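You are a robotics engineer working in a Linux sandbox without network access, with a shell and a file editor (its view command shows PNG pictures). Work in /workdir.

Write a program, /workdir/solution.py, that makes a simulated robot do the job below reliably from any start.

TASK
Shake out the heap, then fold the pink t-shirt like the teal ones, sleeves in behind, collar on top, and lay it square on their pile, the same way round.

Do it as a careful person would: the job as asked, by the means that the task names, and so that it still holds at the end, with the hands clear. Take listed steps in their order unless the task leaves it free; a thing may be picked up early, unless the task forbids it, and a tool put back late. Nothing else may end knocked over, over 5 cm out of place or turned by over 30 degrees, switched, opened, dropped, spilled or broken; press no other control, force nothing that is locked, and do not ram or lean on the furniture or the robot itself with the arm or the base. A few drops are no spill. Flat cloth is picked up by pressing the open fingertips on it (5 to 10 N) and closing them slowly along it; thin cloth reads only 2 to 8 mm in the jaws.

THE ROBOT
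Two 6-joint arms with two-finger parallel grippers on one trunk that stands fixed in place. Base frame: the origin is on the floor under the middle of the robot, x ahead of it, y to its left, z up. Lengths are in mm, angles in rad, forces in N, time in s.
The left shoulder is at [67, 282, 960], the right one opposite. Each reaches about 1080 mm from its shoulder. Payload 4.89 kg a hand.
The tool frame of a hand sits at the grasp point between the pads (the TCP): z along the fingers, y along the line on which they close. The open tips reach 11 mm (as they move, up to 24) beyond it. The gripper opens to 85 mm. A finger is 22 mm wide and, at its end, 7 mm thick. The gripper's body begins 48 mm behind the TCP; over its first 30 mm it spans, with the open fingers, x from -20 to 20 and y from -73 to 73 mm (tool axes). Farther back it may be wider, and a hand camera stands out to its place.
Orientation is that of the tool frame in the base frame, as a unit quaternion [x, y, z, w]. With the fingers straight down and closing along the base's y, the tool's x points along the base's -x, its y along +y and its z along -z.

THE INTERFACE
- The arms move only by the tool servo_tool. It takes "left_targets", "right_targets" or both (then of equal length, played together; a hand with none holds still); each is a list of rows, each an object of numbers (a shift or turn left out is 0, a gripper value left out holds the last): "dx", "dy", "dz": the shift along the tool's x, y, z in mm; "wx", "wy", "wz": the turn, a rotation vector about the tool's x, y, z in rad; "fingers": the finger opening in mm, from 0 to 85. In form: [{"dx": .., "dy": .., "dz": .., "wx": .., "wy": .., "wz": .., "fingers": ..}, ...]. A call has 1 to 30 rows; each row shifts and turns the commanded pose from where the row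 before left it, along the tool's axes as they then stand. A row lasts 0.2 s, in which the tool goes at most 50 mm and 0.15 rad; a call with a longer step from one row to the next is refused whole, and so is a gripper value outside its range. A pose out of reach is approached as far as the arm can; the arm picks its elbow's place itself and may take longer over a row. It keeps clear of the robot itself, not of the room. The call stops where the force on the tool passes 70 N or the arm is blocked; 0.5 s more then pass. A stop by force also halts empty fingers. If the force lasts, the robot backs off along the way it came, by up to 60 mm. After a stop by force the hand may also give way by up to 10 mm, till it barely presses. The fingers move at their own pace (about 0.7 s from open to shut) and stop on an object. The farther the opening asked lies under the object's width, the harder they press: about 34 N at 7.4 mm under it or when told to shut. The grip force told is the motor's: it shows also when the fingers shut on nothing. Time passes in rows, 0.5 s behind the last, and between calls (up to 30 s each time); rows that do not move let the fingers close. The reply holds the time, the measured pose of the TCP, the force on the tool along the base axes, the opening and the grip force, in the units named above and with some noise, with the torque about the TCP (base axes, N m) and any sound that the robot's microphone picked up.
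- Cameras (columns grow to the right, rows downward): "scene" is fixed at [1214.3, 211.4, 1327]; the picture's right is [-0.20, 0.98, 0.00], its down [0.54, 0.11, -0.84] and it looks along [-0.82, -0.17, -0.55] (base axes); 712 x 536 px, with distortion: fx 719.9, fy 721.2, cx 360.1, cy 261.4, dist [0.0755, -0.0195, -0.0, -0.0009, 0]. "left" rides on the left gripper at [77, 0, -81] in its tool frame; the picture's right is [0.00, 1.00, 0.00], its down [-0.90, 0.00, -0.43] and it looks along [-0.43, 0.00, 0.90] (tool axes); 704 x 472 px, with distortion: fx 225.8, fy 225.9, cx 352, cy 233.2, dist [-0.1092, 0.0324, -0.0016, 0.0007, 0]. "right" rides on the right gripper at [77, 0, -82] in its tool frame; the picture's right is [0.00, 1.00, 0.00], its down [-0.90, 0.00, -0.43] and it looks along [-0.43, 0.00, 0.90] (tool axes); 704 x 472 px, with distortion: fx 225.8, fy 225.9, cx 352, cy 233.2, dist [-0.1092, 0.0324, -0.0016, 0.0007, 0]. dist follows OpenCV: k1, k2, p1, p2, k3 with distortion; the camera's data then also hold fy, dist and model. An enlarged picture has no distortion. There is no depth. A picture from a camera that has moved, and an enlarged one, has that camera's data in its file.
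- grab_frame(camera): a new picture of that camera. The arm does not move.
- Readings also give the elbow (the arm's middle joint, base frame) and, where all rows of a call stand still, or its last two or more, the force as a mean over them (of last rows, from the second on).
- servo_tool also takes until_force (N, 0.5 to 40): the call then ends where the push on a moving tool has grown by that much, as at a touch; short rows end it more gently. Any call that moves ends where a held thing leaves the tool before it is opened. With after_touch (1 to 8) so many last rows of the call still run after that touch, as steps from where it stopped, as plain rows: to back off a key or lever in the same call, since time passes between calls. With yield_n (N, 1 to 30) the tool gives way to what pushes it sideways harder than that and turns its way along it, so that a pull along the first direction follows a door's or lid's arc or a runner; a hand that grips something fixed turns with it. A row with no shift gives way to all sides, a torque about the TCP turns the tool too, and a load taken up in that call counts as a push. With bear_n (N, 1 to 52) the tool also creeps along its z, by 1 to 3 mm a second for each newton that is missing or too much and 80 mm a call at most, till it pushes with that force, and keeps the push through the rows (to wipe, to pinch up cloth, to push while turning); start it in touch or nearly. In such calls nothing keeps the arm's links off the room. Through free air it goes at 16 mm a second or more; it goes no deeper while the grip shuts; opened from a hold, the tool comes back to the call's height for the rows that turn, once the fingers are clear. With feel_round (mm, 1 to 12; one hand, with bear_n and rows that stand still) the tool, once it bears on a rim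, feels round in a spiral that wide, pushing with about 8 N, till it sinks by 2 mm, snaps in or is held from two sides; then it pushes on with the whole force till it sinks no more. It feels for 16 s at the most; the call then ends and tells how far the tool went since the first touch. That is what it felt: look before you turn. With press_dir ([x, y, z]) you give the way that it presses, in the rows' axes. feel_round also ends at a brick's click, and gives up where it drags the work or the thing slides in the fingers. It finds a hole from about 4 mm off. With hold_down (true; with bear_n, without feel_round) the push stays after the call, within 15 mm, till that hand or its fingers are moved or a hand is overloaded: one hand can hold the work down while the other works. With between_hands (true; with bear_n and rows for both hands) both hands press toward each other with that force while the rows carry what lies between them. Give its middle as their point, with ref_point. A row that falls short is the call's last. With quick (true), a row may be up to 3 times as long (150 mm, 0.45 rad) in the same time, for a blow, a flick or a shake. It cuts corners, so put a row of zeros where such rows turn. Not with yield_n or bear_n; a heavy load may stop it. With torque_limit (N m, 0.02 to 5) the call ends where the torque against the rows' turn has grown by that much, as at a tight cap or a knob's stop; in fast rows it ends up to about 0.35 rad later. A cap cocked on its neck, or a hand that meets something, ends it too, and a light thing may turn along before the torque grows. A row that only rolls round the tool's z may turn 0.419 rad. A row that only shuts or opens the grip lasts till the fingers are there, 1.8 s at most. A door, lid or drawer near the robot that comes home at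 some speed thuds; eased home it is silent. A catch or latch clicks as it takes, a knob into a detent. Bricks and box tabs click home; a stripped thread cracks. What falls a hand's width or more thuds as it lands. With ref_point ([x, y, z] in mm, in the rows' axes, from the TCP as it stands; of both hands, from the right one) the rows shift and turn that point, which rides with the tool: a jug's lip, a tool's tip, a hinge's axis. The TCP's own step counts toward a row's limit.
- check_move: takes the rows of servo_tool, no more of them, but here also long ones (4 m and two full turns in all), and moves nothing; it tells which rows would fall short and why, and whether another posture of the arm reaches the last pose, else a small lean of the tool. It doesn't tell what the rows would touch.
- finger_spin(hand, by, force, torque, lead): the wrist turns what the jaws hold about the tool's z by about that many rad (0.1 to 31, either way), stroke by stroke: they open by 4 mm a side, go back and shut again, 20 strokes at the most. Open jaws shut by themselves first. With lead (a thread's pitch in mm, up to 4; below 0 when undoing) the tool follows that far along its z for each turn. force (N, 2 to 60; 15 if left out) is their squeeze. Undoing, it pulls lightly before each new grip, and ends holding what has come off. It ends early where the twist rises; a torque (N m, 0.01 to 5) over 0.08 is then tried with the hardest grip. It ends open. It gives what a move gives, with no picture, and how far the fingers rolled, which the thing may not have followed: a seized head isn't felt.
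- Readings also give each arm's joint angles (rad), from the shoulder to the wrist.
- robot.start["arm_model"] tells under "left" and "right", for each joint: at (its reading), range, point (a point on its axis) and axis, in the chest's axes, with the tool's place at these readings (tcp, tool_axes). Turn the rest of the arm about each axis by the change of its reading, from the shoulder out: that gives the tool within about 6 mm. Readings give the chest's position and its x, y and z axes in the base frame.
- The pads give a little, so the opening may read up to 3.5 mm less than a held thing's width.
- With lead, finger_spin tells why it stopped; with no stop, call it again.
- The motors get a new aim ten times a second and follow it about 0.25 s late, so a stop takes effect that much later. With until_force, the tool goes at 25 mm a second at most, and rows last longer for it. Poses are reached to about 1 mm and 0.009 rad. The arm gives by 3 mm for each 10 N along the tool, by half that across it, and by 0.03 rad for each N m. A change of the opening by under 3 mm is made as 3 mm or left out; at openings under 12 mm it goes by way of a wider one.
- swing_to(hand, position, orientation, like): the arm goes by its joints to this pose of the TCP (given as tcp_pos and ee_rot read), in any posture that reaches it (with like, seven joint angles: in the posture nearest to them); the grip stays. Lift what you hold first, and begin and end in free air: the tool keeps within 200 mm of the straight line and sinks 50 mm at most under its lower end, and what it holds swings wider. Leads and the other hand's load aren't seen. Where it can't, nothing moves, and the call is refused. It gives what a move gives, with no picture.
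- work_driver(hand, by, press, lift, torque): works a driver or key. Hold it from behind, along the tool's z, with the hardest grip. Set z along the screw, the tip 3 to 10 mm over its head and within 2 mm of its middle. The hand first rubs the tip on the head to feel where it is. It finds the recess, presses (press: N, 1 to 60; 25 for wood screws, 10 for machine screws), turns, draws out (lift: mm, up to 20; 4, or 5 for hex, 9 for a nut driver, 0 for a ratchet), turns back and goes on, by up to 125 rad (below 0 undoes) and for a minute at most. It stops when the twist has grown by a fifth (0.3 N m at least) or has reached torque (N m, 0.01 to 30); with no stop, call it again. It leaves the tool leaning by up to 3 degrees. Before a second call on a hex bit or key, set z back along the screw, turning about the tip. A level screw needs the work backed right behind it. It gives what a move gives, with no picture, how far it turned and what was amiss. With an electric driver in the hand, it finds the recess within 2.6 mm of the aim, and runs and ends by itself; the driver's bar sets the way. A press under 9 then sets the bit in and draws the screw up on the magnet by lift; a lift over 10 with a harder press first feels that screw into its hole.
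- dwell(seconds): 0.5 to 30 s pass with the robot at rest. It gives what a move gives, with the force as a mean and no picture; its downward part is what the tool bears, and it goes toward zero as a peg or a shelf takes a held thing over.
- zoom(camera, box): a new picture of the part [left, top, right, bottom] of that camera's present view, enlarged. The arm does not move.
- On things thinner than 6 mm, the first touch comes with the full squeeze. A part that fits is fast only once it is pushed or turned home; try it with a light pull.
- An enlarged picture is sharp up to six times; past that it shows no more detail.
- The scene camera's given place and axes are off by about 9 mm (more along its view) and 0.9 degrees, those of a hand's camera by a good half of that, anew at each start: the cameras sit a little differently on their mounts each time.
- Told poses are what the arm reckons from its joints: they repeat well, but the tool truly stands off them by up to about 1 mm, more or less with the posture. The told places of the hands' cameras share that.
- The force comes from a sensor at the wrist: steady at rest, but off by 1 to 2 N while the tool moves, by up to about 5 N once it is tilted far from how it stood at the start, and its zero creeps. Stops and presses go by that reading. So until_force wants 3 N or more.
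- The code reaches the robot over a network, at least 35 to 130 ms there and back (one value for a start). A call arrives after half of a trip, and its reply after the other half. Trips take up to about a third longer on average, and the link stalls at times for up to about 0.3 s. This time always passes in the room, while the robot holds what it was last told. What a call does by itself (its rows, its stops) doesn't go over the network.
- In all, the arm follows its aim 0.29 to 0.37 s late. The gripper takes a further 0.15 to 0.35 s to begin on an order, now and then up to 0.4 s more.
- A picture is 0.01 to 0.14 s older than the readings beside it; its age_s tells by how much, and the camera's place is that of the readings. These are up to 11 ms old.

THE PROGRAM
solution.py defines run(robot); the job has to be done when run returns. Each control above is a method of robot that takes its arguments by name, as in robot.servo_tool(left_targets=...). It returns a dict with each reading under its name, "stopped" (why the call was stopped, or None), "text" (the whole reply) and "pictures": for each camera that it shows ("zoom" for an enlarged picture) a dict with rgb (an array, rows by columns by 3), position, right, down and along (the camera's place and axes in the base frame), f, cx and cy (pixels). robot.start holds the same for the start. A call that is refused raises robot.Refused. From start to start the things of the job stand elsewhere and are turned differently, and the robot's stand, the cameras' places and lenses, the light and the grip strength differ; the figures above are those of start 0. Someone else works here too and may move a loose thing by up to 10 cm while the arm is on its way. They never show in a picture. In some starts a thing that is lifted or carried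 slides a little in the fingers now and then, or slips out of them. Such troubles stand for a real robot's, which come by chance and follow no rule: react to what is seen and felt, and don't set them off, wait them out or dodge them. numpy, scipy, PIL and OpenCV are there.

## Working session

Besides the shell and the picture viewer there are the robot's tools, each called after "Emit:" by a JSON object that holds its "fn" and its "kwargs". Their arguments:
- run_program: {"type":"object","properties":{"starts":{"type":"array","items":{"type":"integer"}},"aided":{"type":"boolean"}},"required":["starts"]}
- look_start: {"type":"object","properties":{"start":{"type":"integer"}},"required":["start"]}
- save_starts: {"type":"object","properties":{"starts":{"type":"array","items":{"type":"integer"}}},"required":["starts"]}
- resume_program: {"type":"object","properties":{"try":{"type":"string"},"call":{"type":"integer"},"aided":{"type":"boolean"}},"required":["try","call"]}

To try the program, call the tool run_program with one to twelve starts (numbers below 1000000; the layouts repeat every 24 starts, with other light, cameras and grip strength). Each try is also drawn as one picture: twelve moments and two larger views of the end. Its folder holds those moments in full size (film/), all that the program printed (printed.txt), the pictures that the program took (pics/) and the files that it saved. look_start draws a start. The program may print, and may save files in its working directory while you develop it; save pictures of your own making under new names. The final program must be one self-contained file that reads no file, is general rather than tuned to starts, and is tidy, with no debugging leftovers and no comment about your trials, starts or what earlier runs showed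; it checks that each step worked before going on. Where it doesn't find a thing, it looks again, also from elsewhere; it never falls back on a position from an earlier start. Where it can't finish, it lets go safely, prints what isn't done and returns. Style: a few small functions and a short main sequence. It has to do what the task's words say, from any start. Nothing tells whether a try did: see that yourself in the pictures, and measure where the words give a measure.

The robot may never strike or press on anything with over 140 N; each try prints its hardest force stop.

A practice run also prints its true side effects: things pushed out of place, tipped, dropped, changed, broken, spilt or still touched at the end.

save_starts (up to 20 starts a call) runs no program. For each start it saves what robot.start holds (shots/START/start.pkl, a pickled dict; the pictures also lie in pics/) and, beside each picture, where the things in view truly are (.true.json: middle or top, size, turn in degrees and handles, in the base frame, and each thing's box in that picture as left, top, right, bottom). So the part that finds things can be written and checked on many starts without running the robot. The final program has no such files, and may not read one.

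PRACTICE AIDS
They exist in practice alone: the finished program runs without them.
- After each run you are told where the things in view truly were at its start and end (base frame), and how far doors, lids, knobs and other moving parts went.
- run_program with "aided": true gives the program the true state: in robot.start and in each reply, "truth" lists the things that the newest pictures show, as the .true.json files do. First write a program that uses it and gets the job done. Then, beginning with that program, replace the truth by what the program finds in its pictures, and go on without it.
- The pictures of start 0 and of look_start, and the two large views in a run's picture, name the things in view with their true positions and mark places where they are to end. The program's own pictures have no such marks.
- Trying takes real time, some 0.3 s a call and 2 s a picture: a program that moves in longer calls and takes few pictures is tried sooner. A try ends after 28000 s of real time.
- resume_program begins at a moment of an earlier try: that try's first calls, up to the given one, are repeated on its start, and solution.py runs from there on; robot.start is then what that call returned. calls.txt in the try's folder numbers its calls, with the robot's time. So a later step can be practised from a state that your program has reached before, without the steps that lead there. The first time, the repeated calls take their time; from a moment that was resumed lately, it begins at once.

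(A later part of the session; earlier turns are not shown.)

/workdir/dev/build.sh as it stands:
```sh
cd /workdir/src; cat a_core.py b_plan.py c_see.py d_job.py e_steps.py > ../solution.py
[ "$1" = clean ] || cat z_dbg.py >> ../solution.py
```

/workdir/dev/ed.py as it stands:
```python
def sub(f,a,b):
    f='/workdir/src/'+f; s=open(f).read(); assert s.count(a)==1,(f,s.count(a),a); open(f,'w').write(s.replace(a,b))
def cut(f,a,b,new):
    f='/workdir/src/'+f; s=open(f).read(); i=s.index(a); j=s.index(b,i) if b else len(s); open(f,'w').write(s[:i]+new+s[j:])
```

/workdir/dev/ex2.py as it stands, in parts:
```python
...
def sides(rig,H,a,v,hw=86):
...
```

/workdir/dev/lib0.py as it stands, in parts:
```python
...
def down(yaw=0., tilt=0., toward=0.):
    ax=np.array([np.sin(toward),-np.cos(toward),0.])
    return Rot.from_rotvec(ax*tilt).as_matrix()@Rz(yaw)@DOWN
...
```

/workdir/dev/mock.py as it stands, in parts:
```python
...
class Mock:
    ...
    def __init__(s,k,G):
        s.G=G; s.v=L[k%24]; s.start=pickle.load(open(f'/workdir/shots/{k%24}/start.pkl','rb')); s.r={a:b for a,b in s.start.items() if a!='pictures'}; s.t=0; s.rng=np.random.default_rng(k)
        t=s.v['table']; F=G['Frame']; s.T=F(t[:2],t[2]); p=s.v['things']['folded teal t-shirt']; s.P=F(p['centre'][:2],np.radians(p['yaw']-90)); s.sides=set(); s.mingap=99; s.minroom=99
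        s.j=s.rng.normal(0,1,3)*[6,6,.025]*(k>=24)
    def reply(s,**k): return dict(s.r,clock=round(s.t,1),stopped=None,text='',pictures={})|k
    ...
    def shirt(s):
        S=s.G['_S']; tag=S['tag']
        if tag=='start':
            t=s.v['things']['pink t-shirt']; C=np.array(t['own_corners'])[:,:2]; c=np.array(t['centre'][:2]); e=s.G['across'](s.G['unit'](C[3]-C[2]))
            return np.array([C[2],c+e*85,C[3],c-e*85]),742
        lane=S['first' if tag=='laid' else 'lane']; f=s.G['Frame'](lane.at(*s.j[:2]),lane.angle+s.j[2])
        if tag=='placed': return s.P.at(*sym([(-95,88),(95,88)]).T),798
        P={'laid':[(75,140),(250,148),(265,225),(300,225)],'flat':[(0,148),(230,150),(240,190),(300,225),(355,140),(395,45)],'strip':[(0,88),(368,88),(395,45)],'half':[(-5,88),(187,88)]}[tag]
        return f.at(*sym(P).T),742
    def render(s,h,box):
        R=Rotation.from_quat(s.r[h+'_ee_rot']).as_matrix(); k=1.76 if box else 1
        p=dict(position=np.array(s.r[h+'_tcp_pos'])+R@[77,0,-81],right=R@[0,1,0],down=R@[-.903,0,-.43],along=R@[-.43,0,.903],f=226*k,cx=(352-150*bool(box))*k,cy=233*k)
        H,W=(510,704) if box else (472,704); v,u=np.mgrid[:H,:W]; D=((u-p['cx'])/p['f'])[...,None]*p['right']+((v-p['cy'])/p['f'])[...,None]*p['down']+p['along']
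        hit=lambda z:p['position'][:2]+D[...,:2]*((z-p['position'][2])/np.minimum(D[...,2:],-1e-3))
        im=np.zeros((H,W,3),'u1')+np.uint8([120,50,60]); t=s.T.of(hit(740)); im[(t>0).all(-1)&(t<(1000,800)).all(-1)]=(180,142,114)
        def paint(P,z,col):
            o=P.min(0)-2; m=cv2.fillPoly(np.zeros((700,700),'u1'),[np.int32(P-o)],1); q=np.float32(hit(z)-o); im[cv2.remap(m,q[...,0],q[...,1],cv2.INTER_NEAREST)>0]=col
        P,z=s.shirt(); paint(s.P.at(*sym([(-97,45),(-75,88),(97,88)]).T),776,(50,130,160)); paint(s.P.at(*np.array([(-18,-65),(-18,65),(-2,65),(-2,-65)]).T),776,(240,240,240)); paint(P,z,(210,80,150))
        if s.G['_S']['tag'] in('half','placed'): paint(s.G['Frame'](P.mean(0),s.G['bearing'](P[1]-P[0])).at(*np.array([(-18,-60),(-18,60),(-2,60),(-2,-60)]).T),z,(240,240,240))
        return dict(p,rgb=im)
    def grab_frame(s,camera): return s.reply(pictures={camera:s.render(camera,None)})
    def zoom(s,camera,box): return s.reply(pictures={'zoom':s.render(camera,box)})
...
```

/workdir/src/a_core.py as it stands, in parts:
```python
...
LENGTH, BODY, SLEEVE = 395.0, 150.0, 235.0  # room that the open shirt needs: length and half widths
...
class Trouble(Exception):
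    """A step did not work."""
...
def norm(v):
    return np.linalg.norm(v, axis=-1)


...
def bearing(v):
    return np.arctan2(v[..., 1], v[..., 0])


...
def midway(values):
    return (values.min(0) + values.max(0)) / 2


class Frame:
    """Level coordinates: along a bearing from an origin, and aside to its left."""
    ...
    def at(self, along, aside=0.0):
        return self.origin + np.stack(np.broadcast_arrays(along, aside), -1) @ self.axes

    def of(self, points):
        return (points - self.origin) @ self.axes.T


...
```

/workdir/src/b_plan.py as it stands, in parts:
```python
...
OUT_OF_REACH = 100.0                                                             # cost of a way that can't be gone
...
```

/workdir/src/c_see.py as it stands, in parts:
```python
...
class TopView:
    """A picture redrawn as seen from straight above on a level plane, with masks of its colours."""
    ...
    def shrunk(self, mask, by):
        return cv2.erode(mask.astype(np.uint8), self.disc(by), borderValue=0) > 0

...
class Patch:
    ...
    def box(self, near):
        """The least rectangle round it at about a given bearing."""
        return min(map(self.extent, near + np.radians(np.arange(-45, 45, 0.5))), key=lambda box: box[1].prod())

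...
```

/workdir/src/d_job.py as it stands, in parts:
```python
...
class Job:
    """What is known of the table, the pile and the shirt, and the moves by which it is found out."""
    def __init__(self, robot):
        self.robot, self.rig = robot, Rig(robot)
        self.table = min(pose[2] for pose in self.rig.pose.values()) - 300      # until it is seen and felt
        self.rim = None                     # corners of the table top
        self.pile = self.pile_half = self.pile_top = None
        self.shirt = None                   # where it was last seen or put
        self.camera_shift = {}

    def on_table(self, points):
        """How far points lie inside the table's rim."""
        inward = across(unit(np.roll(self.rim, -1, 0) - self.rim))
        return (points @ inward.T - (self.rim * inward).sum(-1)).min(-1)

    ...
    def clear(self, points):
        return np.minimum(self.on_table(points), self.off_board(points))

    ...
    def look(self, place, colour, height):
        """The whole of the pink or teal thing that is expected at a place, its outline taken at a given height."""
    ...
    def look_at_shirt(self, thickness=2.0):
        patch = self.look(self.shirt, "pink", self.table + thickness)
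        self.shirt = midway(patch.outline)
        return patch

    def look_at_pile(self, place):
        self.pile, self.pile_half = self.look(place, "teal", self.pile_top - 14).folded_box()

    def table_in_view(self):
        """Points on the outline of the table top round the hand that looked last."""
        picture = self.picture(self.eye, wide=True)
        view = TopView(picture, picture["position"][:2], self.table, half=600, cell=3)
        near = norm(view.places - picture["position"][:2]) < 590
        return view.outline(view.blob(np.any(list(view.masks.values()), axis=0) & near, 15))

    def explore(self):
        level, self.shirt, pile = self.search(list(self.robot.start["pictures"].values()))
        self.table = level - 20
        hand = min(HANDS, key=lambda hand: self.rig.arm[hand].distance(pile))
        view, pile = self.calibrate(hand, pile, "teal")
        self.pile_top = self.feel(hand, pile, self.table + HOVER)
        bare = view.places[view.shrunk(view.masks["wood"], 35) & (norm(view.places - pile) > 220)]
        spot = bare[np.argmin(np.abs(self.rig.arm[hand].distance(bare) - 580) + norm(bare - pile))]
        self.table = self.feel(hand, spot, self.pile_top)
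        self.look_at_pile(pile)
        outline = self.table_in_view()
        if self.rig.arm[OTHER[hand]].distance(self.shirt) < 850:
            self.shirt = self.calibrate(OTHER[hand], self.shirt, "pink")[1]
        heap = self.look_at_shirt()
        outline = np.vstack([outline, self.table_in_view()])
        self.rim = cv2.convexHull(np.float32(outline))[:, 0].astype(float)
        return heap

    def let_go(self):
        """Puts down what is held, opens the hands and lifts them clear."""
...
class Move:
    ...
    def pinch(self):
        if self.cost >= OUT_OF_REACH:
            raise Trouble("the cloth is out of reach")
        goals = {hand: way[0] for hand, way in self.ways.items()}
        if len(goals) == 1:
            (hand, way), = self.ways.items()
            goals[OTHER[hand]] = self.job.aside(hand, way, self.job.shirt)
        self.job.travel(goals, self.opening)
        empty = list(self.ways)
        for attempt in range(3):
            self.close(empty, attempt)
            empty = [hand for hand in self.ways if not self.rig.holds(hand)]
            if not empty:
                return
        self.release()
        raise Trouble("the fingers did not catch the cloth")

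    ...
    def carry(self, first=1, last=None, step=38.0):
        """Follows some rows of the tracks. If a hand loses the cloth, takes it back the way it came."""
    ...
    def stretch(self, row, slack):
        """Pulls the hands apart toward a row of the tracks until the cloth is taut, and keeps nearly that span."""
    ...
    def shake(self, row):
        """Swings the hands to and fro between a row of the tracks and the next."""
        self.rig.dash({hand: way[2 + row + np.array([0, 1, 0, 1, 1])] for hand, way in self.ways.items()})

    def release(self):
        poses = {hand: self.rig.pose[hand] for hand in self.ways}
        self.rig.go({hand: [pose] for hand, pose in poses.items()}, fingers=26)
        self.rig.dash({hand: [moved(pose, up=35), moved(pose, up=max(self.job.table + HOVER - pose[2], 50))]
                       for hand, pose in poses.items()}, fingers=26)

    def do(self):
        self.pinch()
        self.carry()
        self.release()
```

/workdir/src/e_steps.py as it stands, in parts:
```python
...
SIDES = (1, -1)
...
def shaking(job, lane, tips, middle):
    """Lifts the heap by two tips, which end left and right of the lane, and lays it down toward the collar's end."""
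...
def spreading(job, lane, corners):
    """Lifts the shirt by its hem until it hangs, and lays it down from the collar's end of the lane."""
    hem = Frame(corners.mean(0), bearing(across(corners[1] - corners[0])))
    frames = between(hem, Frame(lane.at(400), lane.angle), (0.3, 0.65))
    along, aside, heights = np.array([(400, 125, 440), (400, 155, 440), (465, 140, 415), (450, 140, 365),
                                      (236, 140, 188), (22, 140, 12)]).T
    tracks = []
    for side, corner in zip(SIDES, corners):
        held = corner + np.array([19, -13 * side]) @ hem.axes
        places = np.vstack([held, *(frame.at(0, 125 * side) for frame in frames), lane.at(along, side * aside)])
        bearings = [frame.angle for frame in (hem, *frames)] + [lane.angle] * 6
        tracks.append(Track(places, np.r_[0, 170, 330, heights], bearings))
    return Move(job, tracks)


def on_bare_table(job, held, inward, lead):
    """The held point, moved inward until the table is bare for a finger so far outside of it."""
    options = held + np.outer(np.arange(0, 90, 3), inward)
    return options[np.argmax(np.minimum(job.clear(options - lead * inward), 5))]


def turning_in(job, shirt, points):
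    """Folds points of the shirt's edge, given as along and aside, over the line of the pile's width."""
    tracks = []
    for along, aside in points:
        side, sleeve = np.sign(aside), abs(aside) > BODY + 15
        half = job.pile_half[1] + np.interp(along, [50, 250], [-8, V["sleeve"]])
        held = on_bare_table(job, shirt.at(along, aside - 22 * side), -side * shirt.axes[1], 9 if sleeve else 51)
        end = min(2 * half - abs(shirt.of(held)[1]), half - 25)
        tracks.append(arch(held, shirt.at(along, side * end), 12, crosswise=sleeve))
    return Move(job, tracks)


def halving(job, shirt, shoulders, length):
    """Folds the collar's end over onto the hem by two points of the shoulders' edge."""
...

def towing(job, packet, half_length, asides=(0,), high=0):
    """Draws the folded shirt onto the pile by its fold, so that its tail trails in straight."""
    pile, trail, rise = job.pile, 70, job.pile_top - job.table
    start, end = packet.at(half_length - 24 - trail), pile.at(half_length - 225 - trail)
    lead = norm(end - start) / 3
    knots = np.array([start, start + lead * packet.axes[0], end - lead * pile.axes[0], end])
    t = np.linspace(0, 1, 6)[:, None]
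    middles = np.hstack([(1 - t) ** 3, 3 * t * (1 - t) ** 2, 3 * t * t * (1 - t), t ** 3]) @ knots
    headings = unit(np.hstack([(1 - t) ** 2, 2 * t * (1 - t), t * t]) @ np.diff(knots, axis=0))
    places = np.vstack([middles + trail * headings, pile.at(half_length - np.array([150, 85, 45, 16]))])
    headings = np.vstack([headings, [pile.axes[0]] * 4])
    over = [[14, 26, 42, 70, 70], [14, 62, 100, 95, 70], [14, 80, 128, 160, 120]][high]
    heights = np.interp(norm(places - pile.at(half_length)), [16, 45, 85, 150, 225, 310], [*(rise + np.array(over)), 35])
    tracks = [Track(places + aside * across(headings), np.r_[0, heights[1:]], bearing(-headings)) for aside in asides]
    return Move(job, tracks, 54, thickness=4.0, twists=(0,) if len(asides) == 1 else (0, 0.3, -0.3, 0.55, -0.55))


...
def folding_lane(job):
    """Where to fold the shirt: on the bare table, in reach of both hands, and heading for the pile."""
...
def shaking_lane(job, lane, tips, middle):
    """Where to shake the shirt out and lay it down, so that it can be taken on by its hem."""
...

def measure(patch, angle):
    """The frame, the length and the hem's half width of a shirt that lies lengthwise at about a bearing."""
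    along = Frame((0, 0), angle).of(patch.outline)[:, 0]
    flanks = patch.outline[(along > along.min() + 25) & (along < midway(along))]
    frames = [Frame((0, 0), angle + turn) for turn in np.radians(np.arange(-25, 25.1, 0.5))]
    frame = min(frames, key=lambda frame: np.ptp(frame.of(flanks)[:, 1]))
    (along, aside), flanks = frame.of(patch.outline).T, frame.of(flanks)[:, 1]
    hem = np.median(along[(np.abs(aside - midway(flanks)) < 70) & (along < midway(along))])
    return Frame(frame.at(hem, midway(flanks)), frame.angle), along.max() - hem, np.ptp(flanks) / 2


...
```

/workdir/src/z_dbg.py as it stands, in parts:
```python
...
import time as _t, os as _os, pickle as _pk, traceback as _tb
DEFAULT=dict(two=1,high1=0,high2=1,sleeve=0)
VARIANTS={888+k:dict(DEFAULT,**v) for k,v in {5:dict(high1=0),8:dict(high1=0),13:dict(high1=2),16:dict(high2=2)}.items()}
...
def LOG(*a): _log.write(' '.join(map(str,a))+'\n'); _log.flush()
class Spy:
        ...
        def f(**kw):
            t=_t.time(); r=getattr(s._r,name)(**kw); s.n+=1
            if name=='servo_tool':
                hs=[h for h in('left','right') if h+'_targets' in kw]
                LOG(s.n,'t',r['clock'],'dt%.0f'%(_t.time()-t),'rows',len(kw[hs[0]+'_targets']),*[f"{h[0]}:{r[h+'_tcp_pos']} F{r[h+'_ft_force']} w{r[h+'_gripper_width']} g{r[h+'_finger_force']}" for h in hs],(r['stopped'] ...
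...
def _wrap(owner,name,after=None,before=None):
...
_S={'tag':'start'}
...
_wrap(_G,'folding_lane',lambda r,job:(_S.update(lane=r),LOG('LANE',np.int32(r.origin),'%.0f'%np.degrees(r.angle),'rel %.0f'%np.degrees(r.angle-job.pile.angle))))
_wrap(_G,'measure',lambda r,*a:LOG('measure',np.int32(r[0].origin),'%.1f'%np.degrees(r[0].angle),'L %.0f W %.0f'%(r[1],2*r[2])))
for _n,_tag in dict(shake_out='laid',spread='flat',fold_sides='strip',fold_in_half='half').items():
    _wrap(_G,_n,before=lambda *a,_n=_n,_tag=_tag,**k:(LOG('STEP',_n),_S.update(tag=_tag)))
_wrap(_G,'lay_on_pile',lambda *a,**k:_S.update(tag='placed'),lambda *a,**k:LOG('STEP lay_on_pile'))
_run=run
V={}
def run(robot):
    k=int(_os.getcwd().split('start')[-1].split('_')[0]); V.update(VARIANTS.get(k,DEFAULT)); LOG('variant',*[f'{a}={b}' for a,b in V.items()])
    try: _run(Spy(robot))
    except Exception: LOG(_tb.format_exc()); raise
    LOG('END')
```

View /tmp/m.png

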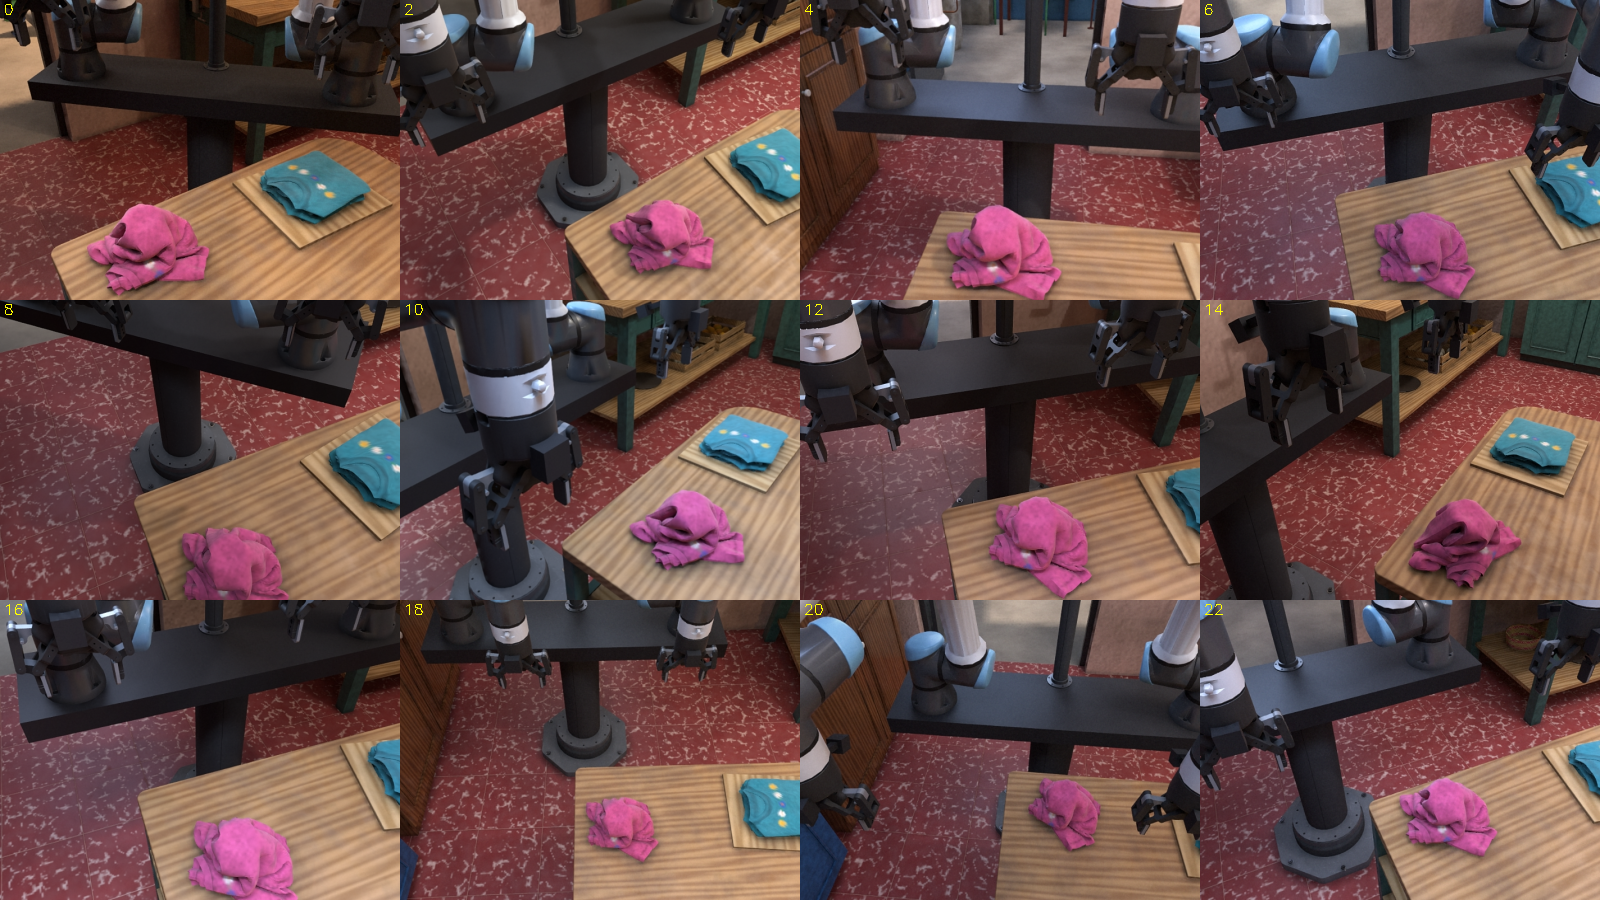

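```bash
cd /workdir; cp -r src /tmp/src_012b; cat > /tmp/e.py <<'E'
exec(open('dev/ed.py').read())
sub('d_job.py','''        self.shirt = None                   # where it was last seen or put
''','''        self.shirt = None                   # where it was last seen or put
        self.eye = self.scene = None        # the hand that looked last, and what the fixed camera showed then
''')
sub('d_job.py','''        patch = self.look(self.shirt, "pink", self.table + thickness)
        self.shirt = midway(patch.outline)
        return patch
''','''        patch = self.look(self.shirt, "pink", self.table + thickness)
        self.shirt, self.scene = midway(patch.outline), self.glance()
        return patch

    def glance(self):
        return TopView(self.robot.grab_frame(camera="scene")["pictures"]["scene"], self.shirt_area, self.table, 600, 3)

    def disturbed(self):
        """Tells whether the fixed camera shows the shirt elsewhere than at the last look."""
        before, now = self.scene, self.glance()
        changed = before.masks["wood"] & now.masks["pink"] | before.masks["pink"] & now.masks["wood"]
        return now.shrunk(changed & (self.on_table(now.places) > 0), 6).sum() * now.cell ** 2 > 300
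'''.replace('self.shirt_area','midway(self.rim)'))
sub('d_job.py','''        heap = self.look_at_shirt()
        outline = np.vstack([outline, self.table_in_view()])
        self.rim = cv2.convexHull(np.float32(outline))[:, 0].astype(float)
        return heap
''','''        self.shirt = self.look(self.shirt, "pink", self.table).middle
        self.rim = cv2.convexHull(np.float32(np.vstack([outline, self.table_in_view()])))[:, 0].astype(float)
''')
sub('d_job.py','''        if self.cost >= OUT_OF_REACH:
            raise Trouble("the cloth is out of reach")
''','''        if self.cost >= OUT_OF_REACH or min(self.job.clear(way[1, :2]) for way in self.ways.values()) < -20:
            raise Trouble("the cloth cannot be taken where it lies")
''')
sub('d_job.py','''        empty = list(self.ways)
''','''        if self.job.disturbed():
            raise Trouble("the shirt was moved")
        empty = list(self.ways)
''')
sub('e_steps.py','''        held = corner + np.array([19, -13 * side]) @ hem.axes
''','''        held = on_bare_table(job, corner + np.array([19, -13 * side]) @ hem.axes, hem.axes[0], 51)
''')
sub('e_steps.py','''[-8, V["sleeve"]]''','''[V["hem"], V["sleeve"]]''')
sub('e_steps.py','''def towing(job, packet, half_length, asides=(0,), high=0):''','''def towing(job, packet, half_length, asides=(0,), high=0, short=16):''')
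sub('e_steps.py','''np.array([150, 85, 45, 16]))])''','''np.array([150, 85, 29 + short, short]))])''')
sub('e_steps.py','''[16, 45, 85, 150, 225, 310]''','''[short, 29 + short, 85, 150, 225, 310]''')
sub('e_steps.py','''[14, 80, 128, 160, 120]][high]''','''[14, 22, 32, 48, 55]][high]''')
cut('e_steps.py','def measure(patch, angle):',None,'''class Shape:
    """The measures of a shirt that lies lengthwise at about a given bearing."""

    def __init__(self, patch, angle):
        along = Frame((0, 0), angle).of(patch.outline)[:, 0]
        flanks = patch.outline[(along > along.min() + 25) & (along < midway(along))]
        frames = [Frame((0, 0), angle + turn) for turn in np.radians(np.arange(-25, 25.1, 0.5))]
        frame = min(frames, key=lambda frame: np.ptp(frame.of(flanks)[:, 1]))
        (along, aside), flanks = frame.of(patch.outline).T, frame.of(flanks)[:, 1]
        hem = np.median(along[(np.abs(aside - midway(flanks)) < 70) & (along < midway(along))])
        self.patch, self.frame = patch, Frame(frame.at(hem, midway(flanks)), frame.angle)
        self.along, self.aside = self.frame.of(patch.outline).T
        self.length, self.width = self.along.max(), np.ptp(flanks)
        self.collar = midway(patch.outline[self.along > self.length - 20])
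        filled = np.mean(self.frame.of(patch.points)[:, 0] < 90) * patch.area / (90 * self.width)
        self.open_hem = filled > 0.85 and abs(self.width - 2 * BODY) < 45
        self.flat = self.open_hem and self.length > 0.9 * LENGTH and patch.area > 0.92 * self.length * self.width

    def corners(self, backward):
        """The points that stick out most to the left and right, and by a given share toward the hem."""
        return self.patch.outline[[np.argmax(side * self.aside - backward * self.along) for side in SIDES]]


def attempts(count, step, *arguments):
    """Runs a step, and again if it meets with trouble."""
    for _ in range(count - 1):
        with contextlib.suppress(Trouble):
            return step(*arguments)
    return step(*arguments)


def farthest(heap, lane):
    """The two points of a heap that lie farthest apart, the left one first."""
    distances = norm(heap.outline[:, None] - heap.outline)
    tips = heap.outline[list(np.unravel_index(distances.argmax(), distances.shape))]
    return tips[np.argsort(-lane.of(tips)[:, 1])]


def shake_out(job, lane, tips, middle):
    """Hangs the shirt from two tips, shakes it and lays it down. Returns the lane that it lies in."""
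    first = shaking_lane(job, lane, tips, middle)
    move = shaking(job, first, tips, middle)
    move.pinch()
    move.carry(1, 6, step=45)
    move.stretch(6, 8)
    move.shake(7)
    move.carry(9, step=45)
    move.release()
    job.shirt = first.at(170)
    return first


def spread(job, lane, corners):
    move = spreading(job, lane, corners)
    move.pinch()
    move.carry(1, 4, step=45)
    move.stretch(4, 4)
    move.carry(5, step=40)
    move.release()
    job.shirt = lane.at(LENGTH / 2)
    return lane


def open_out(job, lane):
    """Shakes the shirt out and spreads it until it lies in the lane, flat and face down."""
    lying = None
    for _ in range(8):
        patch = job.look_at_shirt()
        shape = lying and Shape(patch, lying.angle)
        with contextlib.suppress(Trouble):
            if not (shape and shape.open_hem):
                lying = shake_out(job, lane, farthest(patch, job.pile), patch.middle)
            elif not shape.flat or norm(shape.frame.at(LENGTH / 2) - lane.at(LENGTH / 2)) > 35:
                lying = spread(job, lane, shape.corners(1.5))
            elif patch.shows_print:
                lying = shake_out(job, lane, shape.corners(0)[::-1], patch.middle)
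            else:
                return shape
    raise Trouble("the shirt is not shaken out flat")


def sticking_out(job, shirt, shape):
    """The points to take on the side that sticks out most: cuff and hem corner, or else its widest bulge."""
    along, aside = shirt.of(shape.patch.outline).T
    side = np.sign(midway(aside))
    out, points = side * aside, []
    for part in (along > shape.length / 2, (along > 25) & (along < 50))[::V["order"]]:
        if out[part].max() > job.pile_half[1] + 25:
            points.append((midway(along[part & (out > out[part].max() - 12)]), side * out[part].max()))
    return points or [(max(np.median(along[out > out.max() - 4]), 30), side * out.max())]


def fold_sides(job, shape):
    """Turns both sides in, sleeves and all, until the shirt is a strip as wide as the pile."""
    shirt = shape.frame
    for _ in range(7):
        points = sticking_out(job, shirt, shape)
        moves = [turning_in(job, shirt, points), *(turning_in(job, shirt, [point]) for point in points)]
        with contextlib.suppress(Trouble):
            next((move for move in moves if move.cost < OUT_OF_REACH), moves[0]).do()
        before, shape = shape, Shape(job.look_at_shirt(4.0), shirt.angle)
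        if norm(shape.collar - before.collar) > 35:
            shirt = Frame(shirt.origin + shape.collar - before.collar, shirt.angle)
        if np.ptp(shape.aside) < 2 * job.pile_half[1] + V["spare"]:
            return shape
    if np.ptp(shape.aside) > 2 * job.pile_half[1] + 35:
        raise Trouble("the sleeves are not folded in")
    return shape


def fold_in_half(job, strip):
    """Folds the collar over onto the hem. Returns when the print has come to the top."""
    for _ in range(3):
        chest = strip.aside[(strip.along > strip.length - 90) & (strip.along < strip.length - 45)]
        places = midway(chest) + np.array(SIDES) * (np.ptp(chest) / 2 - 22)
        shoulders = [(strip.along[np.abs(strip.aside - place) < 6].max(), place) for place in places]
        with contextlib.suppress(Trouble):
            halving(job, strip.frame, shoulders, strip.length).do()
            job.shirt = strip.frame.at(strip.length / 4)
        patch = job.look_at_shirt(8.0)
        if patch.shows_print and np.abs(patch.box(strip.frame.angle)[1] - job.pile_half).max() < V["reject"]:
            return
        strip = Shape(patch, strip.frame.angle)
        if strip.length < 0.85 * LENGTH:
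            break
    raise Trouble("the shirt is not folded to the pile's size")


def fold(job, lane):
    fold_in_half(job, fold_sides(job, open_out(job, lane)))


def lay_on_pile(job, lane):
    job.look_at_pile(job.pile.origin)
    packet, half = job.look_at_shirt(8.0).box(lane.angle)
    move = towing(job, packet, half[0], (58, -58), V["high2"], V["short2"])
    LOG("two-hand tow cost", round(move.cost, 1))
    if move.cost > 20 or not V["two"]:
        move = towing(job, packet, half[0], high=V["high1"], short=V["short1"])
    move.do()
    job.shirt = job.pile.origin


def check_pile(job):
    shirt = job.look(job.pile.origin, "pink", job.pile_top + 10)
    local = job.pile.of(shirt.outline)
    if not shirt.shows_print or np.abs(np.abs([local.min(0), local.max(0)]) - job.pile_half).max() > 25:
        raise Trouble("the shirt does not lie square on the pile")


def run(robot):
    job = Job(robot)
    try:
        job.explore()
        lane = folding_lane(job)
        attempts(V["folds"], fold, job, lane)
        attempts(3, lay_on_pile, job, lane)
        check_pile(job)
    except (Trouble, robot.Refused) as trouble:
        job.let_go()
        print("Not done:", trouble)
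''')
cut('z_dbg.py','DEFAULT=','_log=','''DEFAULT=dict(two=1,high1=0,high2=1,short1=16,short2=28,hem=-8,sleeve=0,order=1,spare=20,reject=40,folds=1)
VARIANTS={}
''')
sub('z_dbg.py','''LOG('variant',*[f'{a}={b}' for a,b in V.items()])''','''LOG('variant',*[f'{a}={b}' for a,b in V.items() if b!=DEFAULT[a]])''')
cut('z_dbg.py',"_wrap(_G,'measure'","for _n,_tag","""_wrap(Shape,'__init__',lambda r,s,*a:LOG('measure',np.int32(s.frame.origin),'%.1f'%np.degrees(s.frame.angle),'L %.0f W %.0f all %.0f'%(s.length,s.width,np.ptp(s.aside)),'open'*bool(s.open_hem),'flat'*bool(s.flat),'collar',np.int32(s.collar)))
def _dist(r,job): LOG('DISTURBED' if r else 'undisturbed')
def _gl(r,job): _S.setdefault('gl',[]).append(r); g=_S['gl'][-2:]; ch=g[0].masks['wood']&r.masks['pink']|g[0].masks['pink']&r.masks['wood']; LOG('glance pink',int(r.masks['pink'].sum()*9),'changed',int(r.shrunk(ch&(job.on_table(r.places)>0),6).sum()*9))
_wrap(Job,'glance',_gl); _wrap(Job,'disturbed',_dist)
for _n in('open_out','fold','check_pile'): _wrap(_G,_n)
""")
sub('z_dbg.py',"_wrap(_G,'lay_on_pile',lambda *a,**k:_S.update(tag='placed'),lambda *a,**k:LOG('STEP lay_on_pile'))","_wrap(_G,'lay_on_pile',lambda *a,**k:_S.update(tag='placed'),lambda *a,**k:(LOG('STEP lay_on_pile'),_S.update(tag='again')))")
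E
python /tmp/e.py; sh dev/build.sh
python - <<'E'
s=open('/workdir/dev/mock.py').read()
s=s.replace("""    def grab_frame(s,camera): return s.reply(pictures={camera:s.render(camera,None)})""","""    def grab_frame(s,camera): return s.reply(pictures={camera:s.start['pictures']['scene'] if camera=='scene' else s.render(camera,None)})""")
s=s.replace("""'half':[(-5,88),(187,88)]}[tag]
""","""'half':[(-5,88),(187,88)]}[{'again':'half'}.get(tag,tag)]
        if tag=='strip':
            s.sides.add(s.t)
            if len(s.sides)<2: return f.at(*np.array(P+[(a,-b) for a,b in [(0,148),(230,150),(240,190),(300,225),(355,140),(395,45)][::-1]],float).T*[[1],[s.first]]),742
""").replace("in('half','placed')","in('half','placed','again')").replace("s.sides=set();","s.sides=set(); s.first=1;")
open('/workdir/dev/mock.py','w').write(s)
E
export OMP_NUM_THREADS=1; python dev/mock.py 0 3; grep -v '^[0-9]* ' /tmp/mock/0_start3/log.txt | cut -c1-170
```

```text
0 0 sim 121 cpu 25 gap 27 room 22 lane vu[289   6] 7 first [308 156] 22 0.2rl 0.5rl 0.1lr 0.0l 0.4rl 0.7rl two-hand tow cost 0.7
3 3 sim 122 cpu 26 gap 28 room 12 lane vu[287  43] 23 first [168  17] -7 4.6rl 3.1rl 0.0l 0.0l 4.5rl 0.0l two-hand tow cost 853.6
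variant
search (760, array([612.13538462, 485.63769231]), array([333.7082153 , 727.55524079]))
shift left [0. 0.]
felt 790.0
felt 748.0
LOOK pile 19 at 292 775 774 0.000 area 33023 print 806 left
PILE [299.4 769.5] 138.1 [194. 176.]
LOOK start 22 at 612 494 746 0.839 area 16926 print 0 left
RIM [[1083, 705], [1080, 714], [1053, 768], [1035, 798], [1029, 807], [1014, 828], [1005, 840], [993, 855], [969, 882], [945, 906], [918, 930], [633, 1164], [618, 1176], 
LANE [791 449] 158 rel 20
LOOK start 25 at 612 493 748 1.189 area 16762 print 0 left
glance pink 26523 changed 0
STEP shake_out
FIRST [725 346] rel -10
MOVE cost 4.6 [('r', [636, 427], [392, 428], 'lean0.6', 'twist-0.50'), ('l', [622, 558], [726, 689], 'lean0.0', 'twist0.00')]
glance pink 26523 changed 0
undisturbed
span 407
LOOK laid 40 at 575 519 748 1.189 area 70121 print 0 left
glance pink 26523 changed 0
measure [680 408] 130.6 L 232 W 286 all 444 open  collar [539 571]
STEP spread
MOVE cost 3.1 [('r', [568, 345], [718, 327], 'lean0.2', 'twist0.00'), ('l', [762, 496], [822, 587], 'lean0.0', 'twist0.00')]
glance pink 26523 changed 0
undisturbed
span 280
LOOK flat 54 at 624 539 748 1.189 area 121412 print 0 left
glance pink 26523 changed 0
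measure [787 450] 158.6 L 389 W 296 all 439 open flat collar [442 586]
STEP fold_sides
MOVE cost 0.0 [('l', [592, 739], [512, 534], 'lean0.0', 'twist0.00')]
glance pink 26523 changed 0
undisturbed
LOOK strip 65 at 625 567 750 1.189 area 93028 print 0 left
glance pink 26523 changed 0
measure [796 476] 157.6 L 388 W 234 all 307   collar [445 596]
MOVE cost 0.0 [('l', [592, 741], [511, 533], 'lean0.0', 'twist0.00')]
glance pink 26523 changed 0
undisturbed
LOOK strip 76 at 613 519 750 1.189 area 66179 print 0 left
glance pink 26523 changed 0
measure [786 450] 158.1 L 388 W 174 all 174   collar [441 587]
STEP fold_in_half
MOVE cost 4.5 [('r', [438, 520], [732, 402], 'lean0.6', 'twist0.30'), ('l', [487, 640], [780, 522], 'lean0.0', 'twist0.00')]
glance pink 26523 changed 0
undisturbed
LOOK half 88 at 703 482 754 1.189 area 32186 print 672 left
glance pink 26523 changed 0
STEP lay_on_pile
LOOK pile 91 at 291 776 774 1.189 area 33003 print 805 left
PILE [299.4 769.7] 138.2 [195. 176.]
LOOK again 93 at 704 482 754 1.189 area 32195 print 690 left
glance pink 26523 changed 0
two-hand tow cost 853.6
MOVE cost 0.0 [('l', [639, 508], [241, 821], 'lean0.0', 'twist0.00')]
glance pink 26523 changed 0
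undisturbed
LOOK placed 104 at 299 769 798 0.841 area 33210 print 709 left
END
```

```bash
cd /workdir; python - <<'E'
exec(open('dev/ed.py').read())
sub('z_dbg.py','VARIANTS={}','''B=dict(hem=-12,sleeve=-6)
VARIANTS={k:dict(DEFAULT,**v) for k,v in {912:B,915:dict(high1=2),916:B,920:dict(B,order=-1),922:B,926:dict(high1=2),931:dict(B,high1=2),932:dict(B,high2=0),935:dict(high2=0)}.items()}''')
E
sh dev/build.sh; export OMP_NUM_THREADS=1; python dev/mock.py 920 932
```

```text
920 8 sim 119 cpu 28 gap 27 room 21 lane vu[217 -10] 2 first [225   0] 2 1.1rl 3.6rl 0.5rl 0.0l 1.5rl 0.0l two-hand tow cost 524.9
932 20 sim 124 cpu 23 gap 21 room 27 lane vu[230   5] 2 first [230   5] 2 0.5rl 0.2rl 0.0lr 0.0lr 0.9lr 2.6rl two-hand tow cost 2.6
```

Emit:
{"fn": "run_program", "kwargs": {"starts": [912,915,916,918,920,922,923,924,926,931,932,935]}}

```text
start 912: the program ran to its end; ended at 244 s after 148 calls; force stops 0; side effects: none; picture: runs/013_start912/film.png
truly, at the start (base frame, mm): pink t-shirt middle [718.0, 7.0, 773.0], its own corners (two of the hem, then the upper outer ends) [[632.0, 49.0, 746.0], [686.0, -21.0, 742.0], [733.0, -98.0, 742.0], [748.0, 104.0, 741.0]], the middle of its top edge [809.0, -23.0, 755.0], 23% lying open; folded teal t-shirt middle [474.0, 314.0, 779.0], turned -138.0 degrees; folded teal t-shirt middle [474.0, 306.0, 759.0], turned -140.0 degrees; laundry board middle [475.0, 306.0, 744.0], turned -139.0 degrees
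truly, at the end (base frame, mm): pink t-shirt middle [444.0, 279.0, 807.0], its own corners (two of the hem, then the upper outer ends) [[508.0, 430.0, 796.0], [568.0, 254.0, 794.0], [443.0, 256.0, 824.0], [414.0, 275.0, 811.0]], the middle of its top edge [469.0, 210.0, 806.0], 28% lying open; folded teal t-shirt middle [474.0, 314.0, 779.0], turned -138.0 degrees; folded teal t-shirt middle [474.0, 306.0, 759.0], turned -140.0 degrees; laundry board middle [475.0, 307.0, 744.0], turned -139.0 degrees
Not done: the shirt does not lie square on the pile

start 915: the program ran to its end; ended at 142 s after 89 calls; force stops 0; side effects: none; picture: runs/013_start915/film.png
truly, at the start (base frame, mm): pink t-shirt middle [614.0, 495.0, 773.0], its own corners (two of the hem, then the upper outer ends) [[521.0, 521.0, 746.0], [588.0, 462.0, 742.0], [648.0, 394.0, 742.0], [626.0, 596.0, 741.0]], the middle of its top edge [709.0, 482.0, 755.0], 23% lying open; folded teal t-shirt middle [300.0, 770.0, 779.0], turned -132.0 degrees; folded teal t-shirt middle [301.0, 762.0, 759.0], turned -135.0 degrees; laundry board middle [302.0, 763.0, 744.0], turned -133.0 degrees
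truly, at the end (base frame, mm): pink t-shirt middle [606.0, 634.0, 754.0], its own corners (two of the hem, then the upper outer ends) [[808.0, 575.0, 751.0], [657.0, 566.0, 768.0], [540.0, 608.0, 790.0], [558.0, 760.0, 747.0]], the middle of its top edge [470.0, 647.0, 765.0], 35% lying open
Not done: the shirt is not folded to the pile's size

start 916: the program ran to its end; ended at 166 s after 103 calls; force stops 0; side effects: none; picture: runs/013_start916/film.png
truly, at the start (base frame, mm): pink t-shirt middle [619.0, -5.0, 773.0], its own corners (two of the hem, then the upper outer ends) [[562.0, 71.0, 746.0], [579.0, -16.0, 742.0], [586.0, -106.0, 742.0], [690.0, 68.0, 741.0]], the middle of its top edge [687.0, -73.0, 755.0], 22% lying open; folded teal t-shirt middle [647.0, 456.0, 779.0], turned -176.0 degrees; folded teal t-shirt middle [642.0, 450.0, 759.0], turned -179.0 degrees; laundry board middle [643.0, 449.0, 744.0], turned -178.0 degrees
truly, at the end (base frame, mm): pink t-shirt middle [641.0, 463.0, 806.0], its own corners (two of the hem, then the upper outer ends) [[683.0, 341.0, 795.0], [586.0, 339.0, 800.0], [605.0, 458.0, 812.0], [658.0, 503.0, 822.0]], the middle of its top edge [666.0, 428.0, 816.0], 22% lying open; folded teal t-shirt middle [647.0, 464.0, 779.0], turned -177.0 degrees; folded teal t-shirt middle [642.0, 450.0, 759.0], turned -179.0 degrees; laundry board middle [643.0, 449.0, 744.0], turned -178.0 degrees

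start 918: the program ran to its end; ended at 249 s after 162 calls; force stops 0; side effects: none; picture: runs/013_start918/film.png
truly, at the start (base frame, mm): pink t-shirt middle [595.0, -150.0, 773.0], its own corners (two of the hem, then the upper outer ends) [[578.0, -56.0, 746.0], [554.0, -141.0, 742.0], [520.0, -225.0, 742.0], [691.0, -116.0, 741.0]], the middle of its top edge [626.0, -241.0, 755.0], 23% lying open; folded teal t-shirt middle [551.0, 271.0, 779.0], turned -178.0 degrees; folded teal t-shirt middle [546.0, 264.0, 759.0], turned 179.0 degrees; laundry board middle [547.0, 264.0, 744.0], turned -179.0 degrees
truly, at the end (base frame, mm): pink t-shirt middle [622.0, -178.0, 758.0], its own corners (two of the hem, then the upper outer ends) [[645.0, -302.0, 757.0], [622.0, -310.0, 756.0], [602.0, -161.0, 771.0], [640.0, -146.0, 760.0]], the middle of its top edge [635.0, -225.0, 752.0], 25% lying open; folded teal t-shirt middle [551.0, 271.0, 779.0], turned -178.0 degrees; folded teal t-shirt middle [546.0, 264.0, 759.0], turned 179.0 degrees; green bough middle [860.0, -210.0, 587.0], turned 180.0 degrees; laundry board middle [547.0, 264.0, 744.0], turned -179.0 degrees; bough board middle [860.0, -140.0, 559.0], turned 180.0 degrees
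Not done: the fingers did not catch the cloth

start 920: the program ran to its end; ended at 159 s after 102 calls; force stops 0; side effects: none; picture: runs/013_start920/film.png
truly, at the start (base frame, mm): pink t-shirt middle [669.0, 421.0, 773.0], its own corners (two of the hem, then the upper outer ends) [[604.0, 491.0, 746.0], [629.0, 406.0, 742.0], [645.0, 317.0, 742.0], [732.0, 500.0, 741.0]], the middle of its top edge [743.0, 360.0, 755.0], 23% lying open; folded teal t-shirt middle [328.0, 661.0, 779.0], turned -123.0 degrees; folded teal t-shirt middle [330.0, 653.0, 759.0], turned -126.0 degrees; laundry board middle [331.0, 654.0, 744.0], turned -124.0 degrees
truly, at the end (base frame, mm): pink t-shirt middle [616.0, 433.0, 754.0], its own corners (two of the hem, then the upper outer ends) [[714.0, 292.0, 768.0], [708.0, 275.0, 753.0], [554.0, 505.0, 753.0], [603.0, 491.0, 764.0]], the middle of its top edge [516.0, 573.0, 742.0], 31% lying open
Not done: the shirt is not folded to the pile's size

start 922: the program ran to its end; ended at 154 s after 98 calls; force stops 0; side effects: none; picture: runs/013_start922/film.png
truly, at the start (base frame, mm): pink t-shirt middle [680.0, 30.0, 773.0], its own corners (two of the hem, then the upper outer ends) [[683.0, 125.0, 746.0], [641.0, 47.0, 742.0], [589.0, -27.0, 742.0], [780.0, 41.0, 741.0]], the middle of its top edge [689.0, -66.0, 755.0], 22% lying open; folded teal t-shirt middle [635.0, 398.0, 779.0], turned -177.0 degrees; folded teal t-shirt middle [630.0, 391.0, 759.0], turned 180.0 degrees; laundry board middle [631.0, 391.0, 744.0], turned -179.0 degrees
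truly, at the end (base frame, mm): pink t-shirt middle [744.0, 48.0, 748.0], its own corners (two of the hem, then the upper outer ends) [[858.0, -145.0, 743.0], [676.0, -148.0, 759.0], [730.0, 158.0, 751.0], [853.0, 129.0, 741.0]], the middle of its top edge [691.0, 221.0, 742.0], 61% lying open
Not done: the sleeves are not folded in

start 923: the program ran to its end; ended at 230 s after 144 calls; force stops 0; side effects: none; picture: runs/013_start923/film.png
truly, at the start (base frame, mm): pink t-shirt middle [454.0, 320.0, 773.0], its own corners (two of the hem, then the upper outer ends) [[426.0, 411.0, 746.0], [412.0, 324.0, 742.0], [387.0, 237.0, 742.0], [545.0, 364.0, 741.0]], the middle of its top edge [494.0, 232.0, 755.0], 23% lying open; folded teal t-shirt middle [450.0, 705.0, 779.0], turned -177.0 degrees; folded teal t-shirt middle [445.0, 698.0, 759.0], turned 180.0 degrees; laundry board middle [446.0, 698.0, 744.0], turned -179.0 degrees
truly, at the end (base frame, mm): pink t-shirt middle [435.0, 716.0, 805.0], its own corners (two of the hem, then the upper outer ends) [[492.0, 589.0, 778.0], [381.0, 565.0, 760.0], [415.0, 728.0, 812.0], [431.0, 757.0, 822.0]], the middle of its top edge [506.0, 714.0, 792.0], 27% lying open; folded teal t-shirt middle [450.0, 705.0, 779.0], turned -177.0 degrees; folded teal t-shirt middle [445.0, 699.0, 759.0], turned 180.0 degrees; laundry board middle [446.0, 698.0, 744.0], turned -179.0 degrees
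Not done: the shirt does not lie square on the pile

start 924: the program ran to its end; ended at 149 s after 99 calls; force stops 0; side effects: none; picture: runs/013_start924/film.png
truly, at the start (base frame, mm): pink t-shirt middle [625.0, -133.0, 773.0], its own corners (two of the hem, then the upper outer ends) [[635.0, -38.0, 746.0], [587.0, -113.0, 742.0], [531.0, -183.0, 742.0], [726.0, -128.0, 741.0]], the middle of its top edge [627.0, -229.0, 755.0], 22% lying open; folded teal t-shirt middle [642.0, 265.0, 779.0], turned 175.0 degrees; folded teal t-shirt middle [636.0, 259.0, 759.0], turned 172.0 degrees; laundry board middle [637.0, 259.0, 744.0], turned 174.0 degrees
truly, at the end (base frame, mm): pink t-shirt middle [729.0, -91.0, 747.0], its own corners (two of the hem, then the upper outer ends) [[822.0, -294.0, 745.0], [667.0, -284.0, 758.0], [698.0, 12.0, 774.0], [848.0, -39.0, 741.0]], the middle of its top edge [706.0, 84.0, 742.0], 64% lying open; folded teal t-shirt middle [642.0, 265.0, 779.0], turned 175.0 degrees; folded teal t-shirt middle [636.0, 259.0, 759.0], turned 172.0 degrees; laundry board middle [637.0, 259.0, 744.0], turned 174.0 degrees
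Not done: the sleeves are not folded in

start 926: the program ran to its end; ended at 218 s after 136 calls; force stops 0; side effects: none; picture: runs/013_start926/film.png
truly, at the start (base frame, mm): pink t-shirt middle [663.0, 39.0, 773.0], its own corners (two of the hem, then the upper outer ends) [[622.0, 126.0, 746.0], [621.0, 37.0, 742.0], [609.0, -52.0, 742.0], [747.0, 95.0, 741.0]], the middle of its top edge [715.0, -42.0, 755.0], 23% lying open; folded teal t-shirt middle [684.0, 434.0, 779.0], turned -179.0 degrees; folded teal t-shirt middle [679.0, 428.0, 759.0], turned 178.0 degrees; laundry board middle [680.0, 428.0, 744.0], turned 180.0 degrees
truly, at the end (base frame, mm): pink t-shirt middle [665.0, 450.0, 806.0], its own corners (two of the hem, then the upper outer ends) [[710.0, 317.0, 804.0], [671.0, 324.0, 805.0], [628.0, 465.0, 808.0], [684.0, 471.0, 819.0]], the middle of its top edge [673.0, 411.0, 823.0], 24% lying open; folded teal t-shirt middle [684.0, 435.0, 779.0], turned -179.0 degrees; folded teal t-shirt middle [679.0, 428.0, 759.0], turned 179.0 degrees; laundry board middle [680.0, 428.0, 744.0], turned 180.0 degrees
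Not done: the shirt does not lie square on the pile

start 931: the program ran to its end; ended at 142 s after 98 calls; force stops 0; side effects: none; picture: runs/013_start931/film.png
truly, at the start (base frame, mm): pink t-shirt middle [587.0, 67.0, 773.0], its own corners (two of the hem, then the upper outer ends) [[561.0, 159.0, 746.0], [545.0, 71.0, 742.0], [518.0, -14.0, 742.0], [679.0, 109.0, 741.0]], the middle of its top edge [624.0, -21.0, 755.0], 23% lying open; folded teal t-shirt middle [607.0, 459.0, 779.0], turned 174.0 degrees; folded teal t-shirt middle [601.0, 454.0, 759.0], turned 171.0 degrees; laundry board middle [602.0, 453.0, 744.0], turned 172.0 degrees
truly, at the end (base frame, mm): pink t-shirt middle [698.0, 106.0, 748.0], its own corners (two of the hem, then the upper outer ends) [[809.0, -88.0, 743.0], [619.0, -87.0, 768.0], [672.0, 208.0, 749.0], [796.0, 174.0, 741.0]], the middle of its top edge [649.0, 275.0, 742.0], 61% lying open
Not done: the sleeves are not folded in

start 932: the program ran to its end; ended at 195 s after 125 calls; force stops 0; side effects: none; picture: runs/013_start932/film.png
truly, at the start (base frame, mm): pink t-shirt middle [420.0, 11.0, 773.0], its own corners (two of the hem, then the upper outer ends) [[425.0, 106.0, 746.0], [382.0, 28.0, 742.0], [330.0, -45.0, 742.0], [521.0, 21.0, 741.0]], the middle of its top edge [429.0, -85.0, 755.0], 23% lying open; folded teal t-shirt middle [456.0, 429.0, 779.0], turned -178.0 degrees; folded teal t-shirt middle [451.0, 423.0, 759.0], turned 179.0 degrees; laundry board middle [452.0, 422.0, 744.0], turned -179.0 degrees
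truly, at the end (base frame, mm): pink t-shirt middle [463.0, 437.0, 807.0], its own corners (two of the hem, then the upper outer ends) [[531.0, 326.0, 780.0], [476.0, 308.0, 802.0], [437.0, 426.0, 817.0], [454.0, 474.0, 810.0]], the middle of its top edge [449.0, 377.0, 809.0], 25% lying open; folded teal t-shirt middle [456.0, 429.0, 779.0], turned -178.0 degrees; folded teal t-shirt middle [451.0, 423.0, 759.0], turned 179.0 degrees; laundry board middle [452.0, 422.0, 744.0], turned -179.0 degrees
Not done: the shirt does not lie square on the pile

start 935: the program ran to its end; ended at 170 s after 99 calls; force stops 0; side effects: none; picture: runs/013_start935/film.png
truly, at the start (base frame, mm): pink t-shirt middle [684.0, -248.0, 773.0], its own corners (two of the hem, then the upper outer ends) [[673.0, -153.0, 746.0], [644.0, -238.0, 742.0], [605.0, -319.0, 742.0], [782.0, -221.0, 741.0]], the middle of its top edge [709.0, -341.0, 755.0], 23% lying open; folded teal t-shirt middle [608.0, 151.0, 779.0], turned -169.0 degrees; folded teal t-shirt middle [604.0, 144.0, 759.0], turned -171.0 degrees; laundry board middle [605.0, 144.0, 744.0], turned -170.0 degrees
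truly, at the end (base frame, mm): pink t-shirt middle [686.0, -200.0, 747.0], its own corners (two of the hem, then the upper outer ends) [[813.0, -390.0, 749.0], [644.0, -396.0, 760.0], [624.0, -101.0, 754.0], [798.0, -129.0, 741.0]], the middle of its top edge [648.0, -30.0, 742.0], 65% lying open; folded teal t-shirt middle [608.0, 151.0, 779.0], turned -169.0 degrees; folded teal t-shirt middle [604.0, 144.0, 759.0], turned -171.0 degrees; laundry board middle [605.0, 144.0, 744.0], turned -170.0 degrees
Not done: the sleeves are not folded in
```

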